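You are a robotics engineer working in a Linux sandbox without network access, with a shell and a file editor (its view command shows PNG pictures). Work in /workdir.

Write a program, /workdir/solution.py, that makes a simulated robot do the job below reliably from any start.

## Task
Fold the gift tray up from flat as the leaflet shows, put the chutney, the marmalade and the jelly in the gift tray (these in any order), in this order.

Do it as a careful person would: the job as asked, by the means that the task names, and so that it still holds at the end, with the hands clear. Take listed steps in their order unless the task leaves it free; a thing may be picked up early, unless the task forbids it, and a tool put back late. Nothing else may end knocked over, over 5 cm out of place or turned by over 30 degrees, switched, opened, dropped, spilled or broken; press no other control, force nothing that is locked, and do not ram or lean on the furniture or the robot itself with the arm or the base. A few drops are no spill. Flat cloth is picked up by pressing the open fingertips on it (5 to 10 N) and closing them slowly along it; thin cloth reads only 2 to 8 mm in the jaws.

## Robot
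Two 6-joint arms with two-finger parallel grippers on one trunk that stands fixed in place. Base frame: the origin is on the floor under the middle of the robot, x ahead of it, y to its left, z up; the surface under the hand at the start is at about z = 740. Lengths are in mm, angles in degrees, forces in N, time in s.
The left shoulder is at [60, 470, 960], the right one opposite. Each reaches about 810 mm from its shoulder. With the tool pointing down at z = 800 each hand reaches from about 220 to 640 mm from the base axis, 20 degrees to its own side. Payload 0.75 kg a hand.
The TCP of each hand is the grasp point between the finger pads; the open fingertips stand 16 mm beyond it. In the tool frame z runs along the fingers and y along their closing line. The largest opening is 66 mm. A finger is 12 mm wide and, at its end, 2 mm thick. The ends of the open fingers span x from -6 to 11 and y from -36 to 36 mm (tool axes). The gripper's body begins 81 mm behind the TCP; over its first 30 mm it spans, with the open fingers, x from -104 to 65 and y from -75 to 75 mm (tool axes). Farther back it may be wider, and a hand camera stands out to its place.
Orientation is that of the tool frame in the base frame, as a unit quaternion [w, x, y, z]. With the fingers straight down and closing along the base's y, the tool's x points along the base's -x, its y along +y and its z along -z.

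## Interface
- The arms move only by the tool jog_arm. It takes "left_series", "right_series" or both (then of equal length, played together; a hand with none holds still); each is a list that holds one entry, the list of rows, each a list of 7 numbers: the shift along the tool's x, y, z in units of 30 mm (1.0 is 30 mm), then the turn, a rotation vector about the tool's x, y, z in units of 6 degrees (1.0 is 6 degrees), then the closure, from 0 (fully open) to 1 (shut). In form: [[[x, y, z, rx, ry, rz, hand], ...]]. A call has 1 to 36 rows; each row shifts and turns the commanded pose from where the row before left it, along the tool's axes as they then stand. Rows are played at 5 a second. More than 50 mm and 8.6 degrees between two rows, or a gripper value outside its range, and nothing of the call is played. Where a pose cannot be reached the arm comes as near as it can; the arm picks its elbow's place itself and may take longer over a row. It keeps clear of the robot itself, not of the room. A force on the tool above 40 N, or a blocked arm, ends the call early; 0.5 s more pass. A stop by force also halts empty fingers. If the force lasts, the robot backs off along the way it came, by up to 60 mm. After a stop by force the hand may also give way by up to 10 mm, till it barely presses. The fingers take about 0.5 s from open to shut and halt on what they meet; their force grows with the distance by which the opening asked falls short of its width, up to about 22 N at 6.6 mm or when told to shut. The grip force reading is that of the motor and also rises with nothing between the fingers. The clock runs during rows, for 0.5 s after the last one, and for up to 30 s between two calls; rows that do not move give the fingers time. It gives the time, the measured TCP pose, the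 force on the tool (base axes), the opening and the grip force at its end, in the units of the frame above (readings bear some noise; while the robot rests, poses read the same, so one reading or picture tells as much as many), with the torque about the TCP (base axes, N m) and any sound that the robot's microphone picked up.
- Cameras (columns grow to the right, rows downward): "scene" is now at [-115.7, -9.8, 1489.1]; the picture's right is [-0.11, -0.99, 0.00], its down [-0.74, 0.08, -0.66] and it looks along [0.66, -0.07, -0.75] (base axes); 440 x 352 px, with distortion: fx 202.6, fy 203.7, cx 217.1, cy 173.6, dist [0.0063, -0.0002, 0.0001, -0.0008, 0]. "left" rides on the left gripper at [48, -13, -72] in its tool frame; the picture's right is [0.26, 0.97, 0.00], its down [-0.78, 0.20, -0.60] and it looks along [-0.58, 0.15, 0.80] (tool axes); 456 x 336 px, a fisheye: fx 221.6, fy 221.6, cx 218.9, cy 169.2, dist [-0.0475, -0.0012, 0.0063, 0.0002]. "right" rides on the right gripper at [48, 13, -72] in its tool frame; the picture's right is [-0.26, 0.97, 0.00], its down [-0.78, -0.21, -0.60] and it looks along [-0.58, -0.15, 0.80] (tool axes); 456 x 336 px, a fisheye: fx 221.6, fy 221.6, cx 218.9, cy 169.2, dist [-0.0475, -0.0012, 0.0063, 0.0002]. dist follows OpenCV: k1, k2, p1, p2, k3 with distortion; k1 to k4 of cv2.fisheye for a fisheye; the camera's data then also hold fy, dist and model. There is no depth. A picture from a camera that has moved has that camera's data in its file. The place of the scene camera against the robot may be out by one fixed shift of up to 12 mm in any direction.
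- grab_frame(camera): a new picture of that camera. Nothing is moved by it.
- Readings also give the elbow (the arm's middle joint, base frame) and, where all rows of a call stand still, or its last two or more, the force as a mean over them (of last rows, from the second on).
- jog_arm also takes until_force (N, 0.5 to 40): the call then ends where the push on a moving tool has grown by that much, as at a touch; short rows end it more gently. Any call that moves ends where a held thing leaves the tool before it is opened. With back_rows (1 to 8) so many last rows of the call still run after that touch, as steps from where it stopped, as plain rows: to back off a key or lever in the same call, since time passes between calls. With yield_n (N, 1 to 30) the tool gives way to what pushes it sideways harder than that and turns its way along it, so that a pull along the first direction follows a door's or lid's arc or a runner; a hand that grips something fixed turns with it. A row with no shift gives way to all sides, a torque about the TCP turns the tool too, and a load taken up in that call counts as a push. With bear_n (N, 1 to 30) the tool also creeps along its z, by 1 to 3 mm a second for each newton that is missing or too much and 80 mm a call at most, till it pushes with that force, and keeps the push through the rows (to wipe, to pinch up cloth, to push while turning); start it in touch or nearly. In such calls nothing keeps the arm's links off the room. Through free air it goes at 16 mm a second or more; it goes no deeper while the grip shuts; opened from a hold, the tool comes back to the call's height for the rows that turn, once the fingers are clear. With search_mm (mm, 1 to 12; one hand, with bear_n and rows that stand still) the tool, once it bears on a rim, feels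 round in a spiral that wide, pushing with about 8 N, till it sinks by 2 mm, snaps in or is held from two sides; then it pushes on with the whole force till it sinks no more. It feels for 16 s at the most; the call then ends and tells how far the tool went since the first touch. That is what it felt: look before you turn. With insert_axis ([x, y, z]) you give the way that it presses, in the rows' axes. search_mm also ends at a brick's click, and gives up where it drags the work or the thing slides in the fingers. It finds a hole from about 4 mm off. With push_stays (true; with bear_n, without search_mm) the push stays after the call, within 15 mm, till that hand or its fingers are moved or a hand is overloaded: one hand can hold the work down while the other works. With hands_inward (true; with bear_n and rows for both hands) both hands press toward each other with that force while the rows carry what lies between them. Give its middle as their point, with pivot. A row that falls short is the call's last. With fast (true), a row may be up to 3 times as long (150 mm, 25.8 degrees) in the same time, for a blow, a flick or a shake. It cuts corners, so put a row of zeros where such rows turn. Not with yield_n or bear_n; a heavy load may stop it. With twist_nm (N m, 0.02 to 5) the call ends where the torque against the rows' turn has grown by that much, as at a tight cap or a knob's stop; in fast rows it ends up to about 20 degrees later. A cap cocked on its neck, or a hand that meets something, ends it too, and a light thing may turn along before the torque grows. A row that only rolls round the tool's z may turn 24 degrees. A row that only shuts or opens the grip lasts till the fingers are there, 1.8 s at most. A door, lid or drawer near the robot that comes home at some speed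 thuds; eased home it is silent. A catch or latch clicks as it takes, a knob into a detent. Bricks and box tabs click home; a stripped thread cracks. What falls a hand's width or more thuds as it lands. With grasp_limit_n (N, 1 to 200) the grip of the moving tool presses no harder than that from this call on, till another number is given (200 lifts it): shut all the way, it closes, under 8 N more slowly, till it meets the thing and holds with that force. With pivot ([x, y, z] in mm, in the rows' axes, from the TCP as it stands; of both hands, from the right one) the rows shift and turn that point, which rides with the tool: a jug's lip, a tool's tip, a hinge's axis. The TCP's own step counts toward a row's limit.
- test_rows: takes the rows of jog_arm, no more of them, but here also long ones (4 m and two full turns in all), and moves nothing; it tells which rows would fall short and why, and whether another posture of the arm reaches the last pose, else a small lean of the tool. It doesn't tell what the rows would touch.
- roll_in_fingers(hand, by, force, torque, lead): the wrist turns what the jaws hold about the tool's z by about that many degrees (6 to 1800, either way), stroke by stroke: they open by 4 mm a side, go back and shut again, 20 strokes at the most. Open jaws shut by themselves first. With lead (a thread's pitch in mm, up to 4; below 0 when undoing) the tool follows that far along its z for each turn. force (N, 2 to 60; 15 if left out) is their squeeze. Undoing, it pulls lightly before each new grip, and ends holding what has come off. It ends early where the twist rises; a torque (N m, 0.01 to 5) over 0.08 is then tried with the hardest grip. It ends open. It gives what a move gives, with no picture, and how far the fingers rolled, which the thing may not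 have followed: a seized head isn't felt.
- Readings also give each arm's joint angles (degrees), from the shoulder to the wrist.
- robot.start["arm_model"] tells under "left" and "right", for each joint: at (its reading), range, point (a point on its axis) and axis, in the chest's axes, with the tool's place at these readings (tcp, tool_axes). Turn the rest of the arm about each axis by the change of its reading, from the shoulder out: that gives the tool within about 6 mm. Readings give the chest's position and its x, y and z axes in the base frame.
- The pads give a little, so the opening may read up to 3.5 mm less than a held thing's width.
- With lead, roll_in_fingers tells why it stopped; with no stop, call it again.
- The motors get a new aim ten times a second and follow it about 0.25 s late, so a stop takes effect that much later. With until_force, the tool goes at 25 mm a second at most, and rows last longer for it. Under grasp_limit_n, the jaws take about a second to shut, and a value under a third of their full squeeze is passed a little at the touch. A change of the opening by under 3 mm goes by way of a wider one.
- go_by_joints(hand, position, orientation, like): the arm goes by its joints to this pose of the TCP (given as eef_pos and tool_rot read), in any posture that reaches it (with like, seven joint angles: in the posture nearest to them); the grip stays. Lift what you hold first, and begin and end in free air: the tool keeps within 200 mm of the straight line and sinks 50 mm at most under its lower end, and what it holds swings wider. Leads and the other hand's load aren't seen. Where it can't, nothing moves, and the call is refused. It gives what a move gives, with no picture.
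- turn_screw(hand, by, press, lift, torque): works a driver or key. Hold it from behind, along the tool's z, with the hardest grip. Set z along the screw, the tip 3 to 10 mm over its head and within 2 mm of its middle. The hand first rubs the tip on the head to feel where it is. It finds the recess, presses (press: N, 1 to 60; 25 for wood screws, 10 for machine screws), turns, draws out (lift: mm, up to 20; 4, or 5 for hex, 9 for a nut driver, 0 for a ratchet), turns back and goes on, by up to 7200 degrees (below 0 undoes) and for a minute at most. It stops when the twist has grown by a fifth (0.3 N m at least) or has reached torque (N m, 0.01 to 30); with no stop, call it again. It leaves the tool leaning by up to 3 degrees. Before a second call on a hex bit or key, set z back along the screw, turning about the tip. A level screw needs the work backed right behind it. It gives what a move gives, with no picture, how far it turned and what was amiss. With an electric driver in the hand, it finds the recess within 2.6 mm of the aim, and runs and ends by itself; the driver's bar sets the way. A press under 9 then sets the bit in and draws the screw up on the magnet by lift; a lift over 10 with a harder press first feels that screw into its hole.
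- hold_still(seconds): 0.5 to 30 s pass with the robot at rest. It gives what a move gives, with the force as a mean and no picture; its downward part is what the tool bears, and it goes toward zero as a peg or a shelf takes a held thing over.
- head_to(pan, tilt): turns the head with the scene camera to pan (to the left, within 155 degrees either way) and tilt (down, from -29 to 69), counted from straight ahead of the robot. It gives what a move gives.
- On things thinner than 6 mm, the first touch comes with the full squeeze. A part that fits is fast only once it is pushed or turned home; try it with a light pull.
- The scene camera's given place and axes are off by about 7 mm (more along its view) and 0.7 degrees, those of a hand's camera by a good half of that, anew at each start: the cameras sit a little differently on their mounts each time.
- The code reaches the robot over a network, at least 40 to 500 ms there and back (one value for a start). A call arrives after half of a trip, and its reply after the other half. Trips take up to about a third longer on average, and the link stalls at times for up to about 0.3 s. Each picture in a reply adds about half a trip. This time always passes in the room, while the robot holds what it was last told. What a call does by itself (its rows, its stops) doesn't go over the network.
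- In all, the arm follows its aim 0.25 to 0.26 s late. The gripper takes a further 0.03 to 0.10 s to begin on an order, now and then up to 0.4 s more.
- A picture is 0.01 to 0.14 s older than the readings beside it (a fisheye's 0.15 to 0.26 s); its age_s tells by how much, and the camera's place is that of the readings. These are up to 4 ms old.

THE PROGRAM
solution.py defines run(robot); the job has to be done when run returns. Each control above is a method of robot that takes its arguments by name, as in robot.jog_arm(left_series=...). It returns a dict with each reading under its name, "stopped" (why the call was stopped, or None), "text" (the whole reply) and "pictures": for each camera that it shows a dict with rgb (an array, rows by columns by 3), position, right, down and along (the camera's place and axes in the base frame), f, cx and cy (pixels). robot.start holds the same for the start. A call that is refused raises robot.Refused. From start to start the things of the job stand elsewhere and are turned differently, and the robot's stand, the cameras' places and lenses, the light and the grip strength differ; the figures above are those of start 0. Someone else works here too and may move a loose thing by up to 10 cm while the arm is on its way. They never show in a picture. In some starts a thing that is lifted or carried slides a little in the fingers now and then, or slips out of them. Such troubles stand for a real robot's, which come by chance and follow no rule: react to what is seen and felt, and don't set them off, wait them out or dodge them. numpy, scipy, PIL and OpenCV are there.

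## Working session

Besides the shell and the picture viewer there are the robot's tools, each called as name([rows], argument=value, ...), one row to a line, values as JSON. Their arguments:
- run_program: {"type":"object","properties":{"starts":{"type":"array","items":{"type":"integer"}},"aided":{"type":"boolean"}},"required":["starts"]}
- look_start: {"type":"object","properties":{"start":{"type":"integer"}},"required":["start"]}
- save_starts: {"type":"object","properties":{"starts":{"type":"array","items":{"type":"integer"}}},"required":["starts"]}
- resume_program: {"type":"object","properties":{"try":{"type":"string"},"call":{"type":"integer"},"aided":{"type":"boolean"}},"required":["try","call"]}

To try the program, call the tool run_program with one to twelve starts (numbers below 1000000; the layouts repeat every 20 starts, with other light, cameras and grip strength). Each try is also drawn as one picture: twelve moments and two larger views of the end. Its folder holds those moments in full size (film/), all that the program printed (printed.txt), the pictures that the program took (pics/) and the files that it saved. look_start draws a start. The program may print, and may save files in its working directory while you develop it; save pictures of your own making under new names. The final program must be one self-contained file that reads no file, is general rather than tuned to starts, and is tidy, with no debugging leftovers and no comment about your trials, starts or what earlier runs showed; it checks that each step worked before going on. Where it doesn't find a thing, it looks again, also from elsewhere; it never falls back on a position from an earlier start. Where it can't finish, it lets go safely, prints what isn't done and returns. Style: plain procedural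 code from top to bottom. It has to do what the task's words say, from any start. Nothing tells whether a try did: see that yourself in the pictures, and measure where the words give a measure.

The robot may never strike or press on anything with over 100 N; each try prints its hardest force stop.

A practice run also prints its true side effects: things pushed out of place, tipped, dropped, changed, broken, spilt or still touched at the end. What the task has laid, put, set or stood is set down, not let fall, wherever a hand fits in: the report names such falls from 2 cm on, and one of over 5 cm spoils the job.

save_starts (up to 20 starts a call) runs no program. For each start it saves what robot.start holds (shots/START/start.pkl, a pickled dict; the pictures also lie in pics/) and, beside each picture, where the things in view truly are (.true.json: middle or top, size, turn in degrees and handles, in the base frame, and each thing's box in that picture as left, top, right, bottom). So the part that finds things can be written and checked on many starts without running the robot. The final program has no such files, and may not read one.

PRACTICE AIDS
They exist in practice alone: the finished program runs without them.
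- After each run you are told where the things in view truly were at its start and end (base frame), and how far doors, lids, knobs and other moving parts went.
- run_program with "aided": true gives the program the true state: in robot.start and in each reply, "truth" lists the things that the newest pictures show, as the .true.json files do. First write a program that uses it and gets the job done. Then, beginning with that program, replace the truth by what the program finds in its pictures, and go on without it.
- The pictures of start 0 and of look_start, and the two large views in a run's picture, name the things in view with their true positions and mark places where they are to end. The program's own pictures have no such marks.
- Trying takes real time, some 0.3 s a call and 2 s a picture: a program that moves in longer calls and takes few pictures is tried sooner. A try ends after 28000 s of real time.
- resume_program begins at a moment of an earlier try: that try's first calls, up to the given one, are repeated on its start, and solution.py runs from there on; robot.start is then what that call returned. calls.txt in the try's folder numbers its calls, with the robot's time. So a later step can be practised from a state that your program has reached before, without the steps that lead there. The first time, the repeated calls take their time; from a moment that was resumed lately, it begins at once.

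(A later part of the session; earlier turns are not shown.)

resume_program(try="runs/019_start7", call=84, aided=true)

```text
start 7: the program ran to its end; ended at 256 s after 56 calls; force stops 0; side effects: none; picture: runs/022_start7/film.png
truly, at the start (base frame, mm): gift tray middle [373.0, -82.0, 741.0], turned -87.0 degrees; chutney middle [445.0, 258.0, 771.0], turned -23.0 degrees; gift tray inside top [377.0, -82.0, 743.0], turned -87.0 degrees; marmalade middle [546.0, -201.0, 771.0], turned 76.0 degrees; jelly middle [421.0, -435.0, 771.0], turned 110.0 degrees; gift tray right inner wall middle [384.0, -276.0, 741.0], turned to -0.0 degrees (shut 90.0, open 0.0); gift tray right wall top middle [383.0, -251.0, 741.0], turned to -0.0 degrees (shut 90.0, open 0.0); gift tray right back ear middle [461.0, -220.0, 741.0], turned to -0.0 degrees (shut 90.0, open 0.0); gift tray right outer wall middle [381.0, -225.0, 741.0], turned to 0.0 degrees (shut 90.0, open 0.0); gift tray left wall top middle [362.0, 87.0, 741.0], turned to -0.0 degrees (shut 90.0, open 0.0); gift tray left inner wall middle [361.0, 113.0, 741.0], turned to -0.0 degrees (shut 90.0, open 0.0); gift tray left outer wall middle [364.0, 61.0, 741.0], turned to 0.0 degrees (shut 90.0, open 0.0); gift tray left front ear middle [284.0, 56.0, 741.0], turned to -0.0 degrees (shut 90.0, open 0.0); gift tray right front ear middle [301.0, -229.0, 741.0], turned to 0.0 degrees (shut 90.0, open 0.0); gift tray left back ear middle [444.0, 66.0, 741.0], turned to 0.0 degrees (shut 90.0, open 0.0); gift tray front wall middle [291.0, -87.0, 741.0], turned to -0.0 degrees (shut 90.0, open 0.0)
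truly, at the end (base frame, mm): gift tray middle [360.0, -10.0, 741.0], turned -87.0 degrees; chutney middle [445.0, 258.0, 771.0], turned -23.0 degrees; gift tray inside top [364.0, -10.0, 743.0], turned -87.0 degrees; marmalade middle [546.0, -201.0, 771.0], turned 76.0 degrees; jelly middle [421.0, -435.0, 771.0], turned 110.0 degrees; gift tray right outer wall middle [369.0, -153.0, 742.0], turned to 0.8 degrees (shut 90.0, open 0.0); gift tray right back ear middle [444.0, -144.0, 760.0], turned to -32.8 degrees (shut 90.0, open 0.0); gift tray right wall top middle [370.0, -179.0, 742.0], turned to -0.0 degrees (shut 90.0, open 0.0); gift tray left back ear middle [391.0, 111.0, 767.0], turned to 86.6 degrees (shut 90.0, open 0.0); gift tray right front ear middle [292.0, -153.0, 760.0], turned to -33.5 degrees (shut 90.0, open 0.0); gift tray right inner wall middle [372.0, -204.0, 742.0], turned to -0.0 degrees (shut 90.0, open 0.0); gift tray left front ear middle [316.0, 105.0, 767.0], turned to 89.5 degrees (shut 90.0, open 0.0); gift tray left wall top middle [351.0, 159.0, 742.0], turned to -0.7 degrees (shut 90.0, open 0.0); gift tray left inner wall middle [349.0, 184.0, 742.0], turned to -0.7 degrees (shut 90.0, open 0.0); gift tray left outer wall middle [352.0, 133.0, 742.0], turned to 0.7 degrees (shut 90.0, open 0.0); gift tray back wall middle [423.0, -6.0, 764.0], turned to 80.3 degrees (shut 90.0, open 0.0)
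truly, parts that move: gift tray right inner wall turns from 90 (shut) to 0 (open) degrees: -0 at the start, -0 to -0 on the way, -0 at the end; gift tray right wall top turns from 90 (shut) to 0 (open) degrees: -0 at the start, -0 to -0 on the way, -0 at the end; gift tray right back ear turns from 90 (shut) to 0 (open) degrees: -0 at the start, -34 to -0 on the way, -32.8 at the end; gift tray right outer wall turns from 90 (shut) to 0 (open) degrees: 0 at the start, 0 to 0.8 on the way, 0.8 at the end; gift tray left wall top turns from 90 (shut) to 0 (open) degrees: -0 at the start, -0.7 to 8.2 on the way, -0.7 at the end; gift tray left inner wall turns from 90 (shut) to 0 (open) degrees: -0 at the start, -0.7 to 7.4 on the way, -0.7 at the end; gift tray left outer wall turns from 90 (shut) to 0 (open) degrees: 0 at the start, 0 to 6.9 on the way, 0.7 at the end; gift tray left front ear turns from 90 (shut) to 0 (open) degrees: -0 at the start, -34 to 172 on the way, 89.5 at the end
```

```bash
cd /workdir && for d in $(ls -d runs/* | tail -1); do echo $d; grep -v "snap\|look" $d/log.txt | sed 's/ h\[[-0-9 ]*\]//' | cut -c1-200; done
```

```text
runs/022_start7
== stage 4 call 84
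#75 hold 4.5 [  3.  -19.4   7.7] f[ 8  8 14] | [362  -6 741] y3 | N=82 F=82 nr=-34 nl=-34 fr=-33 fl=-33
#78 ear 0 [ 68.  159.6  12.3] f[ 6 -5 -4] | [362  -7 741] y3 | fl=13
#79 ear 45 [ 39.8 152.5  12.3] f[ 8 -4 -4] | [361  -7 741] y3 | fl=46
#80 ear 90 [ 25.6 129.6  13.6] f[ 0  2 -2] | [361  -8 741] y3 | fl=86
#81 ear 130 [ 24.8 107.4  15.3] f[-5  8  3] | [361  -8 741] y3 | fl=127
#82 ear 172 [46.9 87.3 14.9] f[-5  7  2] | [361  -8 741] y3 | F=80 fl=169
#83 free [ 25.6 135.   79.7] f[-1  0 -4] | [361  -8 741] y3 | fl=87
#85 ear 0 [-71.3 158.5  13.6] f[ 2 -6 -3] | [361  -8 741] y3 | N=81 nl=-8
#86 ear 45 [-37.9 150.   11.9] f[-4  4  4] | [361  -8 741] y3 | nl=40
#87 ear 90 [-23.5 129.9  12.6] f[-4  5  2] | [361  -8 741] y3 | N=86 nl=84
#88 ear 130 [-23.2 108.3  13.5] f[-2  8  2] | [361  -8 741] y3 | nl=135
#89 ear 172 [-42.2  89.9  12.9] f[ 7 -6 -4] | [361  -8 741] y3 | N=80 nl=172
#90 free [-26.5 135.   79.9] f[ 3 -7 -4] | [361  -8 741] y3 | nl=90
== stage 5 call 107
#95 down 3.3 [  1.2 218.3   3.4] f[ 3 -5  7] | [361  -9 741] y3 | 
#96 ease [ -0.4 214.3   3.9] f[-3 11 -1] | [361  -9 741] y3 | 
#97 rise 6 [ -0.3 213.   15.1] f[ 1  6 -5] | [361 -10 741] y3 | Lo=4 Lr=4 Li=3
#98 rise 13 [ -0.4 210.3  27.1] f[-1  7 -4] | [361 -10 741] y3 | Lo=7 Lr=8 Li=7
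#99 rise 25 [ -5.9 192.6  48.4] f[ 1  0 -4] | [361 -10 741] y3 | Lo=1 Lr=-1 Li=-1
#100 rise 38 [ -6.  183.7  65. ] f[ 1  1 -4] | [361 -10 741] y3 | 
#101 off [  3.8 224.7  61.5] f[ 0  0 -4] | [361 -10 741] y3 | 
== stage 6 call 119
#103 up 40 [  0.4 189.9  60.4] f[ 1  1 -5] | [361 -10 741] y3 | 
#104 up 70 [ -0.1 148.9  84.2] f[-4  6  1] | [361 -10 741] y3 | 
#105 up 90 [ -1.1 116.3  88.4] f[-4  7  0] | [361 -10 741] y3 | 
#106 over 60 w66 [ 0.2 90.3 71.4] f[-4  6  1] | [361 -10 741] y3 | 
#107 over 90 w66 [ 0.9 82.9 52.9] f[-3  4  2] | [361 -10 741] y3 | 
#108 over 115 w55 [ 0.  83.3 38. ] f[-3  8  1] | [361 -10 741] y3 | 
#109 over 135 w34 [ 0.5 89.8 29.3] f[-3  7  3] | [361 -10 741] y3 | 
#110 over 150 w25 [-0.9 97.1 22.7] f[-1 -1  3] | [361 -10 741] y3 | 
#111 over 165 w18 [ -0.8 102.8  18.1] f[0 0 2] | [361 -10 741] y3 | fl=89
#112 over 178 w11 [ -0.6 110.4  15.2] f[ 6 -8 -4] | [361 -10 741] y3 | 
#113 shut w1.9 [ -0.7 115.   15.3] f[ 4 -8  0] | [361 -10 741] y3 | fl=92
#114 open [ -0.7 101.3  15.5] f[ 4 -6 -5] | [360 -10 741] y3 | fl=87
#115 clear [  2.2  84.8 111.5] f[ 0  0 -5] | [360 -10 741] y3 | 
== stage 7 call 138
== stage 8 call 140
```

```bash
cd /workdir; ls; ls src runs; cat mk.sh; wc -l src/*; cat src/a_kin.py src/b_move.py
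```

```text
fing.py
fing2.py
geo.py
lib.py
mk.sh
mont.py
pics
rect.py
runs
shots
solution.py
src
start0
sysid.py
sysid2.py
top.py
v
runs:
002_start12
003_start0
004_start0
004_start16
004_start8
005_start18
006_start18
007_start18
008_start18
009_start18
010_start7
011_start7
012_start27
012_start47
012_start7
013_start27
013_start7
014_start7
015_start7
016_start27
016_start7
017_start7
018_start7
019_start7
020_start7
021_start7
022_start7

src:
a_kin.py
b_move.py
c_cam.py
d_model.py
e1.py
e2.py
e3.py
e4.py
e5.py
e6.py
e7.py
e8.py
e_look.py
x_dev.py
x_look.py
cat src/a_kin.py src/b_move.py src/c_cam.py src/d_model.py src/e_look.py src/x_dev.py src/x_look.py src/$1.py > solution.py
   80 src/a_kin.py
  137 src/b_move.py
   43 src/c_cam.py
  134 src/d_model.py
   46 src/e1.py
   29 src/e2.py
   28 src/e3.py
   65 src/e4.py
   51 src/e5.py
   57 src/e6.py
   80 src/e7.py
  146 src/e8.py
   36 src/e_look.py
   56 src/x_dev.py
   92 src/x_look.py
 1080 total
import cv2
import numpy as np
from scipy.spatial.transform import Rotation

HANDS = ("left", "right")
SIDE = {"left": 1, "right": -1}
OTHER = {"left": "right", "right": "left"}
TIP = np.array([4.3, 0.0, 16.0])
UP = np.array([0.0, 0.0, 1.0])
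DOWN = np.diag([-1.0, 1.0, -1.0])
UPPER_ARM = np.array([59.55, 0.0, 300.0])
FOREARM = 300.0
WRIST_TO_TIP = TIP + [0, 0, 199.75]


def vec(*values):
    return np.array(values, float)


def unit(v):
    return np.asarray(v, float) / max(np.linalg.norm(v), 1e-9)


def rot(axis, degrees):
    """Rotation about the x, y or z axis."""
    c, s = np.cos(np.radians(degrees)), np.sin(np.radians(degrees))
    if axis == "x":
        return np.array([[1, 0, 0], [0, c, -s], [0, s, c]])
    if axis == "y":
        return np.array([[c, 0, s], [0, 1, 0], [-s, 0, c]])
    return np.array([[c, -s, 0], [s, c, 0], [0, 0, 1]])


def from_rotvec(v):
    return cv2.Rodrigues(np.asarray(v, float))[0]


def to_rotvec(R):
    return Rotation.from_matrix(R).as_rotvec()


def shoulder(hand):
    return vec(60, 470 * SIDE[hand], 960)


def forward(hand, q):
    """Fingertip place, tool axes, joint points and joint axes at these joint angles."""
    R0 = rot("z", q[0])
    R2 = R0 @ rot("y", q[1] + q[2] - 90)
    R3 = R2 @ rot("x", q[3])
    R = R3 @ rot("y", q[4]) @ rot("x", q[5]) @ rot("y", 90)
    base = shoulder(hand)
    elbow = base + R0 @ rot("y", q[1]) @ UPPER_ARM
    wrist = elbow + FOREARM * R2[:, 0]
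    points = np.array([base, base, elbow, wrist, wrist, wrist])
    axes = np.array([UP, R0[:, 1], R0[:, 1], R2[:, 0], R3[:, 1], R[:, 2]])
    return wrist + R @ WRIST_TO_TIP, R, points, axes


def inverse(hand, tip, R):
    """Joint angles (elbow up) that bring the fingertips to this pose."""
    w = tip - R @ WRIST_TO_TIP - shoulder(hand)
    upper = np.linalg.norm(UPPER_ARM)
    d = min(np.linalg.norm(w), upper + FOREARM - 0.5)
    kink = np.degrees(np.arctan2(UPPER_ARM[0], UPPER_ARM[2]))
    rise = np.degrees(np.arctan2(w[2], np.hypot(w[0], w[1])))
    a = np.degrees(np.arccos((upper ** 2 + d ** 2 - FOREARM ** 2) / (2 * upper * d)))
    b = np.degrees(np.arccos((FOREARM ** 2 + d ** 2 - upper ** 2) / (2 * FOREARM * d)))
    q0 = np.degrees(np.arctan2(w[1], w[0]))
    q1 = 90 - kink - rise - a
    q2 = 90 + b - rise - q1
    M = (rot("z", q0) @ rot("y", q1 + q2 - 90)).T @ R @ rot("y", -90)
    wrist = [np.arctan2(M[1, 0], -M[2, 0]), np.arccos(np.clip(M[0, 0], -1, 1)), np.arctan2(M[0, 1], M[0, 2])]
    return np.r_[q0, q1, q2, np.degrees(wrist)]


def joint_torques(hand, q, force):
    """Joint torques (N m) of a force at the fingertips."""
    tip, _, points, axes = forward(hand, q)
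    return np.cross(axes, tip - points) @ force / 1000


STIFFNESS = vec(0.75, 4.6, 3.9, 1.36, 0.65, 0.18)
FRICTION = {"left": vec(0.31, 0.68, 0.56, 0.2, 0.2, 0.36), "right": vec(0.27, 0.84, 0.58, 0.2, 0.2, 0.34)}
SAG = vec(0, 0.15, 0.2, 0.7, 0.5, 0)

world = {}
arms = {}


class Trouble(Exception):
    """A step of the job did not work."""


def note(reply):
    world["reply"] = reply
    return reply


def reading(hand):
    """Fingertip pose as the motors read it."""
    w, x, y, z = world["reply"][hand + "_tool_rot"]
    R = Rotation.from_quat([x, y, z, w]).as_matrix()
    return np.array(world["reply"][hand + "_eef_pos"], float) + R @ TIP, R


def sag(hand, q):
    _, R, points, axes = forward(hand, q)
    links = [(0.8, 0.3 * points[1] + 0.7 * points[2], 1), (0.75, (points[2] + points[3]) / 2, 2),
             (0.85, points[3] + 90 * R[:, 2] - 12 * R[:, 0], 5)]
    return SAG * sum(mass * 0.00981 * np.cross(axes, at - points)[:, 2] * (np.arange(6) <= last)
                     for mass, at, last in links)


def take_stock(hand):
    """Make the hand's present pose its goal, and tell the robot so."""
    tip, R = reading(hand)
    q = inverse(hand, tip, R)
    tip, R = forward(hand, q + sag(hand, q))[:2]
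    arms[hand].update(command=(tip, R), goal=true_pose(hand), q=q, way=np.zeros(6), push=np.zeros(3))
    x, y, z, w = Rotation.from_matrix(R).as_quat()
    note(world["robot"].go_by_joints(hand=hand, position=(tip - R @ TIP).tolist(), orientation=[w, x, y, z]))


def start_arms():
    for hand in HANDS:
        arms[hand] = {"bias": np.zeros(6), "gap": 66.0, "shift": np.zeros(3), "twist": np.eye(3)}
        take_stock(hand)


def true_pose(hand):
    tip, R = reading(hand)
    return tip + arms[hand]["shift"], arms[hand]["twist"] @ R


def aim_for(hand, tip, R, gap, push):
    """Joint aims and opening that bring the soft arm to a pose, against its friction and sag, pushing with a force."""
    arm = arms[hand]
    q = inverse(hand, tip - arm["shift"], arm["twist"].T @ R)
    flex = 0.3 * joint_torques(hand, q, push - arm["push"]) / STIFFNESS
    arm["way"] = np.clip(arm["way"] + (q - arm["q"] + flex) / 0.05, -1, 1)
    arm.update(q=q, goal=(tip, R), gap=gap, push=push)
    return np.r_[q + sag(hand, q) + FRICTION[hand] * arm["way"] + arm["bias"] + joint_torques(hand, q, push) / STIFFNESS, gap]


def row_between(hand, pose, aim):
    (old_tip, old_R), (tip, R) = pose, forward(hand, aim)[:2]
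    shift = old_R.T @ (tip - R @ TIP - old_tip + old_R @ TIP)
    return np.r_[shift / 30, np.degrees(to_rotvec(old_R.T @ R)) / 6, np.clip(1 - aim[6] / 66, 0, 1)]


def to(tip=None, R=None, gap=None, push=None, step=30.0, rows=1):
    """One leg of a path; what is left out stays as it is."""
    return {"tip": tip, "R": R, "gap": gap, "push": push, "step": step, "rows": rows}


def waypoints(hand, legs):
    tip, R = arms[hand]["goal"]
    gap, push = arms[hand]["gap"], arms[hand]["push"]
    points = []
    for leg in legs:
        tip1, R1, gap1, push1 = [old if leg[key] is None else leg[key]
                                 for key, old in (("tip", tip), ("R", R), ("gap", gap), ("push", push))]
        turn = to_rotvec(R.T @ R1)
        n = int(np.ceil(max(leg["rows"], np.linalg.norm(tip1 - tip) / leg["step"], np.degrees(np.linalg.norm(turn)) / 5.5)))
        for t in np.arange(1, n + 1) / n:
            points.append((tip + t * (tip1 - tip), R @ from_rotvec(t * turn), gap + t * (gap1 - gap), push + t * (push1 - push)))
        tip, R, gap, push = tip1, R1, gap1, push1
    return points


def move_both(paths, **options):
    """Play a path for each hand named; gives the reason if the robot stopped early."""
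    points = {hand: waypoints(hand, legs) for hand, legs in paths.items()}
    rows = {hand: [] for hand in paths}
    for i in range(max(len(p) for p in points.values())):
        aims = {hand: aim_for(hand, *p[min(i, len(p) - 1)]) for hand, p in points.items()}
        steps = [row_between(hand, arms[hand]["command"], aim) for hand, aim in aims.items()]
        parts = 1 + int(max(max(np.linalg.norm(step[:3]) / 1.5, np.linalg.norm(step[3:6]) / 1.25) for step in steps))
        for hand, aim in aims.items():
            before = np.r_[inverse(hand, *arms[hand]["command"]), aim[6]]
            for between in np.linspace(before, aim, parts + 1)[1:]:
                rows[hand].append(row_between(hand, arms[hand]["command"], between).tolist())
                arms[hand]["command"] = forward(hand, between)[:2]
    for first in range(0, max(len(r) for r in rows.values()), 36):
        reply = note(world["robot"].jog_arm(**{hand + "_series": [r[first:first + 36]] for hand, r in rows.items()}, **options))
        if "out of reach" in reply["text"]:
            raise Trouble([line for line in reply["text"].split("\n") if "out of reach" in line][0])
        if reply["stopped"]:
            for hand in paths:
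                tip, R = reading(hand)
                arms[hand].update(command=(tip, R), goal=true_pose(hand), q=inverse(hand, tip, R), push=np.zeros(3))
            return reply["stopped"]


def move(hand, *legs, **options):
    return move_both({hand: legs}, **options)


def settle(hand, within=1.0, tries=3):
    """Trim the command till the readings show the fingertips at their goal."""
    arm = arms[hand]
    for _ in range(tries):
        if np.linalg.norm(true_pose(hand)[0] - arm["goal"][0]) < within:
            return
        q = inverse(hand, *reading(hand))
        lag = inverse(hand, *arm["command"]) - q - sag(hand, q) - FRICTION[hand] * arm["way"]
        arm["bias"] = np.clip(arm["bias"] + 0.7 * (lag - arm["bias"]), -0.7, 0.7)
        arm["q"] = q
        move(hand, to(rows=2))


def rest_at(hand, tip):
    """Take the place where a contact has halted the fingertips as their goal."""
    arm = arms[hand]
    arm["goal"] = (tip, arm["goal"][1])
    arm["q"] = inverse(hand, tip - arm["shift"], arm["twist"].T @ arm["goal"][1])
```

```bash
cd /workdir; cat src/c_cam.py src/d_model.py src/e_look.py src/x_dev.py src/x_look.py
```

```text
def camera_of(picture):
    axes = np.array([picture["right"], picture["down"], picture["along"]], float).T
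    return np.array(picture["position"], float), Rotation.from_matrix(axes).as_matrix()


def to_pixels(picture, points):
    """Pixels of points given in the camera's axes."""
    k = picture["dist"]
    x, y, z = np.moveaxis(points, -1, 0)
    if picture["model"] == "fisheye":
        r = np.maximum(np.hypot(x, y), 1e-9)
        t = np.minimum(np.arctan2(r, z), 1.9)
        scale = t * (1 + k[0] * t ** 2 + k[1] * t ** 4 + k[2] * t ** 6 + k[3] * t ** 8) / r
        u, v = x * scale, y * scale
    else:
        x, y = x / np.maximum(z, 1), y / np.maximum(z, 1)
        r2 = np.minimum(x * x + y * y, 6)
        scale = 1 + k[0] * r2 + k[1] * r2 ** 2 + k[4] * r2 ** 3
        u = x * scale + 2 * k[2] * x * y + k[3] * (r2 + 2 * x * x)
        v = y * scale + 2 * k[3] * x * y + k[2] * (r2 + 2 * y * y)
    return np.stack([picture["f"] * u + picture["cx"], picture["fy"] * v + picture["cy"]], -1)


def project(picture, camera, points):
    return to_pixels(picture, (np.asarray(points, float) - camera[0]) @ camera[1])


def rays(picture, pixels):
    """Unit rays of pixels, in the camera's axes."""
    K = np.array([[picture["f"], 0, picture["cx"]], [0, picture["fy"], picture["cy"]], [0, 0, 1]], float)
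    undistort = cv2.fisheye.undistortPoints if picture["model"] == "fisheye" else cv2.undistortPoints
    flat = undistort(np.array(pixels, float).reshape(-1, 1, 2), K, np.array(picture["dist"], float)).reshape(-1, 2)
    d = np.c_[flat, np.ones(len(flat))]
    return d / np.linalg.norm(d, axis=1, keepdims=True)


def sample(image, pixels):
    pixels = np.asarray(pixels, np.float32)
    flat = pixels if pixels.ndim == 3 else pixels[None]
    values = cv2.remap(image, flat[..., 0], flat[..., 1], cv2.INTER_LINEAR)
    return values if pixels.ndim == 3 else values[0]


# The tray's axes: x across it, away from the robot; y along it, to the left; z up from the table.
HALF_WIDTH, HALF_LENGTH, EAR_CREASE = 59.0, 120.8, 117.3
WALL, RIM, INNER, CARD = 45.0, 6.8, 44.0, 3.0
SIGNS = (-1, 1)
CREASES = ([("wall", sx) for sx in SIGNS] + [("ear", sx, sy) for sx in SIGNS for sy in SIGNS]
           + [(name, sy) for sy in SIGNS for name in ("outer", "rim", "inner")])
SHAPES = {"floor": [(-59, -120.8), (59, -120.8), (59, 120.8), (-59, 120.8)],
          "wall": [(0, -117.3), (45, -117.3), (45, 117.3), (0, 117.3)],
          "ear": [(0, 3), (48, 3), (51.5, 6.5), (51.5, 26), (29, 41.5), (0, 43.5)],
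          "outer": [(0, -60), (45, -60), (45, 60), (0, 60)],
          "rim": [(0, -57), (6.8, -57), (6.8, 57), (0, 57)],
          "inner": [(0, -57), (44, -57), (44, 57), (0, 57)]}


def panels(angles):
    """Origin, outward axis and axis along the crease of the floor and of each crease's panel."""
    found = {("floor",): (vec(0, 0, CARD / 2), vec(1, 0, 0), vec(0, 1, 0))}
    a = dict(zip(CREASES, np.radians(angles)))
    for sx in SIGNS:
        c, s = np.cos(a["wall", sx]), np.sin(a["wall", sx])
        origin, rise, inward = vec(sx * HALF_WIDTH, 0, CARD / 2), vec(sx * c, 0, s), vec(-sx * s, 0, c)
        found["wall", sx] = origin, rise, vec(0, 1, 0)
        for sy in SIGNS:
            out = vec(0, sy, 0) * np.cos(a["ear", sx, sy]) + inward * np.sin(a["ear", sx, sy])
            found["ear", sx, sy] = origin + vec(0, sy * EAR_CREASE, 0), out, rise
    for sy in SIGNS:
        origin, turned = vec(0, sy * HALF_LENGTH, CARD / 2), 0.0
        for name, length in (("outer", WALL), ("rim", RIM), ("inner", INNER)):
            turned += a[name, sy]
            out = vec(0, sy * np.cos(turned), np.sin(turned))
            found[name, sy] = origin, out, vec(1, 0, 0)
            origin = origin + length * out
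    return np.array([found[key] for key in [("floor",)] + CREASES])


def edge_marks():
    """Points along the panels' edges: panel number, place on the panel, outward normal."""
    marks = []
    for number, key in enumerate([("floor",)] + CREASES):
        shape = np.array(SHAPES[key[0]], float)
        for a, b in zip(shape, np.roll(shape, -1, 0)):
            n = int(np.linalg.norm(b - a) / 4.5)
            d = unit(b - a)
            marks += [(number, *(a + (b - a) * (i + 0.5) / n), d[1], -d[0]) for i in range(n)]
    return np.array(marks)


MARKS = edge_marks()


def corners(angles):
    return [frame[0] + np.array(SHAPES[key[0]]) @ frame[1:] for frame, key in zip(panels(angles), [("floor",)] + CREASES)]


def silhouette(picture, camera, angles):
    mask = np.zeros(picture["rgb"].shape[:2], np.uint8)
    t = np.linspace(0, 1, 12, endpoint=False)[None, :, None]
    for shape in corners(angles):
        ring = (shape[:, None] * (1 - t) + np.roll(shape, -1, 0)[:, None] * t).reshape(-1, 3)
        cv2.fillPoly(mask, [np.round(project(picture, camera, ring) * 8).astype(np.int32)], 1, shift=3)
    return mask


def colours(picture):
    """Per pixel: how pink it is (wood 0, card about 1), and whether it is bright enough to tell."""
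    if "pink" not in picture:
        r, g, b = cv2.split(cv2.GaussianBlur(picture["rgb"].astype(np.float32), (0, 0), 0.8))
        light = (r + g + b) / 3
        pink = (0.8 * r + 1.2 * b - 2 * g) / (3 * light + 15)
        picture["light"] = light / np.percentile(light, 85)
        picture["pink"] = (pink + 0.035) / 0.14
    return picture["pink"], picture["light"]


def outline_matches(picture, camera, angles, reach):
    """Where the card's outline is seen near where the model puts it."""
    pink, light = colours(picture)
    frames = panels(angles)[MARKS[:, 0].astype(int)]
    points = frames[:, 0] + MARKS[:, 1:2] * frames[:, 1] + MARKS[:, 2:3] * frames[:, 2]
    pixels = project(picture, camera, points)
    along = project(picture, camera, points + 0.5 * (MARKS[:, 3:4] * frames[:, 2] - MARKS[:, 4:5] * frames[:, 1])) - pixels
    normals = along[:, ::-1] * [1, -1] / np.maximum(np.linalg.norm(along, axis=1, keepdims=True), 1e-6)
    outward = project(picture, camera, points + 0.5 * (MARKS[:, 3:4] * frames[:, 1] + MARKS[:, 4:5] * frames[:, 2])) - pixels
    normals *= np.where(np.sum(normals * outward, 1) < 0, -1, 1)[:, None]
    lifted = project(picture, camera, points + CARD / 2 * np.cross(frames[:, 1], frames[:, 2])) - pixels
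    face = np.sign(np.sum(lifted * normals, 1))
    pixels = pixels + face[:, None] * lifted
    mask = silhouette(picture, camera, angles).astype(np.float32)
    free = (sample(mask, pixels + 2.5 * normals) < 0.2) & (sample(mask, pixels + 5 * normals) < 0.2)
    free &= sample(mask, pixels + 2.5 * normals + 8 * outward) < 0.2
    steps = np.arange(-reach - 4, reach + 5)
    lines = pixels[:, None] + steps[None, :, None] * normals[:, None]
    profile = sample(np.clip(pink, 0, 0.9), lines)
    darkest = cv2.erode(sample(light, lines), np.ones((1, 9), np.uint8))
    drop = cv2.filter2D(profile, -1, vec(0.2, 0.4, 0.4, 0, -0.4, -0.4, -0.2)[None])
    score = np.where((darkest > 0.36) & (np.abs(steps) <= reach), drop * (1 - 0.3 * np.abs(steps) / reach), 0)
    best = np.clip(np.argmax(score, 1), 1, len(steps) - 2)
    before, peak, after = [drop[np.arange(len(best)), best + i] for i in (-1, 0, 1)]
    offset = steps[best] + np.clip(0.5 * (after - before) / np.maximum(2 * peak - before - after, 1e-3), -1, 1)
    seen = free & (score.max(1) > 0.25)
    visible = free & (darkest[:, reach + 4] > 0.36)
    return {"marks": MARKS[seen], "face": face[seen], "normals": normals[seen], "visible": MARKS[visible | seen, 0].astype(int),
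            "pixels": (pixels + offset[:, None] * normals)[seen]}


def outline_errors(picture, camera, angles, found):
    marks = found["marks"]
    frames = panels(angles)[marks[:, 0].astype(int)]
    points = (frames[:, 0] + marks[:, 1:2] * frames[:, 1] + marks[:, 2:3] * frames[:, 2]
              + CARD / 2 * found["face"][:, None] * np.cross(frames[:, 1], frames[:, 2]))
    return np.sum((project(picture, camera, points) - found["pixels"]) * found["normals"], 1)


def fit_outline(picture, camera, angles, doubt, reaches=(24, 16, 10, 6, 4, 3, 3)):
    """Camera pose (tray axes) and crease angles that lay the model on the picture; doubt: how far each may be off."""
    def unpack(x):
        x = x * doubt
        return (camera[0] + x[:3], from_rotvec(np.radians(x[3:6])) @ camera[1]), angles + x[6:]

    x = np.zeros(len(doubt))
    for reach in reaches:
        found = outline_matches(picture, *unpack(x), reach)
        for _ in range(3):
            error = outline_errors(picture, *unpack(x), found)
            J = np.array([(outline_errors(picture, *unpack(x + 0.01 * e), found) - error) / 0.01 if d else 0 * error
                          for e, d in zip(np.eye(len(x)), doubt)]).T
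            weight = 1 / (1 + (error / (0.25 * reach)) ** 2) / (0.5 * reach) ** 2
            H = J.T @ (J * weight[:, None]) + np.eye(len(x))
            x = x - np.linalg.solve(H, J.T @ (weight * error) + x)
    good = np.abs(outline_errors(picture, *unpack(x), found)) < 1.5
    return {"camera": unpack(x)[0], "angles": unpack(x)[1], "good": good.sum(), "share": good.sum() / max(len(found["visible"]), 1),
            "doubt": doubt * np.sqrt(np.diag(np.linalg.inv(H))), "found": found}


FINGER_EDGE = np.array([[-16.7, 33, -60.2], [-5, 33, 0], [4.9, 32.7, 0], [13.7, 52, -43.2]])


def calibrate_camera(hand, picture):
    """The camera's pose on the gripper, from where the open fingers show in its picture."""
    tip, R = reading(hand)
    place, axes = camera_of(picture)
    camera = (R.T @ (place - tip), R.T @ axes)
    points, ways = [], []
    for sy in SIGNS:
        edge = FINGER_EDGE * [1, sy, 1]
        for a, b, n in zip(edge, edge[1:], (20, 8, 20)):
            points += [a + (b - a) * (i + 1) / (n + 1) for i in range(n)]
            ways += [sy * unit(b - a)] * n
    points = np.array(points)
    along = project(picture, camera, points + ways) - project(picture, camera, points)
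    normals = along[:, ::-1] * [1, -1] / np.linalg.norm(along, axis=1, keepdims=True)
    best = np.zeros(3)
    for step, blur in ((2, 3), (0.6, 1.5), (0.15, 0.8)):
        light = cv2.GaussianBlur(np.clip(colours(picture)[1], 0.25, 0.7), (0, 0), blur)
        shifts = best + step * np.mgrid[-6:7, -6:7, -6:7].reshape(3, -1).T
        pixels = project(picture, camera, points - shifts[:, None])
        contrast = sample(light, pixels + (blur + 0.7) * normals) - sample(light, pixels - (blur + 0.7) * normals)
        best = shifts[np.argmax(contrast.mean(1))]
    arms[hand]["camera"] = (camera[0] + best, camera[1])


def at(x, y, z):
    return world["origin"] + world["axes"] @ vec(x, y, z)


def facing(spin, lean_x=0.0, lean_y=0.0):
    """Tool axes: spun about the vertical, the body leaning toward the tray's x and y."""
    return world["axes"] @ rot("y", lean_x) @ rot("x", -lean_y) @ rot("z", spin) @ DOWN


# ---- dev helpers
import pickle, time
np.set_printoptions(precision=1, suppress=True, linewidth=200)
LOG = open("log.txt", "w")
def log(*a):
    print(*a, file=LOG, flush=True)

def truth_str(r):
    T = {t["name"]: t for t in r.get("truth", [])}
    s = ""
    if "gift tray" in T:
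        g = T["gift tray"]
        s += "tray %s y%.0f t%s | " % (np.array(g["centre"]).astype(int), g["yaw"] % 180 - 90, g.get("tilt"))
        world["flip"] = np.sin(np.radians(g["yaw"])) < 0
    f = world.get("flip", False)
    N, F, L, R = ("front", "back", "left", "right") if f else ("back", "front", "right", "left")
    def a(n):
        t = T.get("gift tray " + n)
        return "%.0f" % t["now"] if t else "?"
    s += "N %s F %s" % (a(N + " wall"), a(F + " wall"))
    for k, e in (("L", L), ("R", R)):
        s += " | %s ears %s %s end %s %s %s" % (k, a(f"{e} {N} ear"), a(f"{e} {F} ear"), a(e + " outer wall"), a(e + " wall top"), a(e + " inner wall"))
    return s.replace("-0 ", "0 ")

_note = note
def note(reply):
    _note(reply)
    world["calls"] = world.get("calls", 0) + 1
    with open("data.pkl", "ab") as f: pickle.dump(({k: v for k, v in reply.items() if k not in ("pictures", "text")}, arms), f)
    known = ("clock", "left_", "right_", "chest", "head pan", "stops so far", "left joints allow", "right joints allow")
    extra = [l[:150] for l in reply["text"].split("\n") if l and not l.startswith(known)]
    if extra: log("   !!", world["calls"], extra)
    return reply

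def state(tag, *hands):
    r = world["reply"]
    s = ""
    for h in hands:
        p, R = true_pose(h)
        s += " %s %s w%.1f f%s" % (h[0], world["axes"].T @ (p - world["origin"]), r[h + "_width"], (world["axes"].T @ np.array(r[h + "_force"])).round().astype(int))
    log("#%d %s%s  %s" % (world.get("calls", 0), tag, s, truth_str(r)))

def snap(*cams, tag=""):
    for c in cams:
        g = world["robot"].grab_frame(camera=c)
        n = world["snaps"] = world.get("snaps", 0) + 1
        pickle.dump({"pic": g["pictures"][c], "truth": g.get("truth"), "cam": c, "reply": {k: v for k, v in world["reply"].items() if k != "pictures"}}, open("snap_%03d_%s.pkl" % (n, c), "wb"))
        log("  snap", n, c, tag, truth_str(g))

def truth_frame(r):
    T = {t["name"]: t for t in r["truth"]}
    g = T["gift tray"]
    world["origin"] = vec(g["centre"][0], g["centre"][1], 740)
    world["axes"] = rot("z", g["yaw"] % 180 - 90)

def true_angles(r):
    T = {t["name"]: t for t in r.get("truth", [])}
    truth_str(r)
    N, F, L, R = ("front", "back", "left", "right") if world["flip"] else ("back", "front", "right", "left")
    A = world.setdefault("angles", np.zeros(12))
    for i, k in enumerate(CREASES):
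        if k[0] == "wall": n = (N if k[1] < 0 else F) + " wall"
        elif k[0] == "ear": n = (R if k[2] < 0 else L) + " " + (N if k[1] < 0 else F) + " ear"
        else: n = (R if k[1] < 0 else L) + {"outer": " outer wall", "rim": " wall top", "inner": " inner wall"}[k[0]]
        if "gift tray " + n in T: A[i] = T["gift tray " + n]["now"]
    return A

def look(hand, apply=True, turn=3):
    arm = arms[hand]
    g = world["robot"].grab_frame(camera=hand)
    picture = g["pictures"][hand]
    n = world["snaps"] = world.get("snaps", 0) + 1
    truth_frame(g)
    tip, R = true_pose(hand)
    A, o = world["axes"], world["origin"]
    cam = (A.T @ (tip + R @ arm["camera"][0] - o), A.T @ R @ arm["camera"][1])
    pickle.dump({"pic": picture, "truth": g.get("truth"), "cam": hand, "mount": arm["camera"], "angles": true_angles(g), "reply": {k: v for k, v in world["reply"].items() if k != "pictures"}}, open("snap_%03d_%s.pkl" % (n, hand), "wb"))
    F = fit_outline(picture, cam, true_angles(g), np.r_[10, 10, 8, turn, turn, turn, np.zeros(12)])
    R1 = A @ F["camera"][1] @ arm["camera"][1].T
    tip1 = o + A @ F["camera"][0] - R1 @ arm["camera"][0]
    t0, R0 = reading(hand)
    w = world["reply"][hand + "_width"] / 2
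    log("  look", n, hand, "shift", tip1 - t0, "twist", np.degrees(to_rotvec(R1 @ R0.T)), F["good"], "%.2f" % F["share"], "tips", A.T @ (tip1 - w * R1[:, 1] - o), A.T @ (tip1 + w * R1[:, 1] - o))
    if apply:
        gt, gR = arm["goal"]
        arm["goal"] = (gt - arm["shift"] + tip1 - t0, R1 @ R0.T @ arm["twist"].T @ gR)
        arm["shift"], arm["twist"] = tip1 - t0, R1 @ R0.T

def begin(robot):
    world["robot"] = robot
    _note(robot.start)
    truth_frame(robot.start)
    cams = {}
    for h in HANDS:
        arms[h] = {}
        calibrate_camera(h, robot.start["pictures"][h]); cams[h] = arms[h]["camera"]
    start_arms()
    for h in HANDS: arms[h]["camera"] = cams[h]

def brief(tag, hand):
    r = world["reply"]
    p, R = true_pose(hand)
    T = {t["name"]: t for t in r["truth"]}.get("gift tray", {})
    log("#%d %s %s w%.1f g%.0f | %s y%.0f t%s |" % (world["calls"], tag, (world["axes"].T @ (p - world["origin"])).round().astype(int), r[hand + "_width"], r[hand + "_finger_force"], np.array(T.get("centre", [0]), int), T.get("yaw", 0) % 180 - 90, T.get("tilt")),
        " ".join("%s=%.0f" % (n, a) for n, a in zip("N F nr nl fr fl Ro Rr Ri Lo Lr Li".split(), true_angles(r)) if abs(a) > 1))

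def pad(hand, sgn=None):
    p, R = true_pose(hand)
    return world["axes"].T @ (p + (world.get("sgn", 1) if sgn is None else sgn) * world["reply"][hand + "_width"] / 2 * R[:, 1] - world["origin"])

def b2(tag, hand):
    r = world["reply"]
    T = {t["name"]: t for t in r["truth"]}
    g = T.get("gift tray", {})
    log("#%d %s %s f%s h%s | %s y%.0f |" % (world["calls"], tag, pad(hand), (world["axes"].T @ np.array(r[hand + "_force"])).round().astype(int), (world["axes"].T @ np.array(r[OTHER[hand] + "_force"])).round().astype(int), np.array(g.get("centre", [0]), int), g.get("yaw", 0) % 180 - 90),
        " ".join("%s=%.0f" % (n, a) for n, a, b in zip("N F nr nl fr fl Ro Rr Ri Lo Lr Li".split(), true_angles(r), world.get("told", np.zeros(12))) if abs(a - b) > 1.4))
    world["told"] = np.where(abs(true_angles(r) - world.get("told", 0)) > 1.4, true_angles(r), world.get("told", 0))

def touch(hand, where, force):
    move(hand, to(where(4), step=4), to(where(-6), step=2), to(rows=2))
    z = true_pose(hand)[0][2] - where(0)[2]
    rest_at(hand, where(z))
    move(hand, to(push=-force * UP, rows=2))
    return z

class Counter:
    def __init__(self, robot): self.r = robot; self.start = robot.start; self.Refused = robot.Refused; self.n = 0
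    def __getattr__(self, name):
        def call(**k):
            self.n += 1
            return getattr(self.r, name)(**k)
        return call

def stages(robot, steps, resume=None):
    robot = Counter(robot)
    first = 0
    if resume:
        first = resume[1]
        w, a, robot.n = pickle.load(open("/workdir/runs/%s/stage%d.pkl" % resume, "rb"))
        world.update(w); arms.update(a); world["robot"] = robot
    else:
        begin(robot)
    for i in range(first, len(steps) + 1):
        pickle.dump(({k: v for k, v in world.items() if k != "robot"}, arms, robot.n), open("stage%d.pkl" % i, "wb"))
        log("== stage", i, "call", robot.n)
        if i < len(steps): steps[i]()
```

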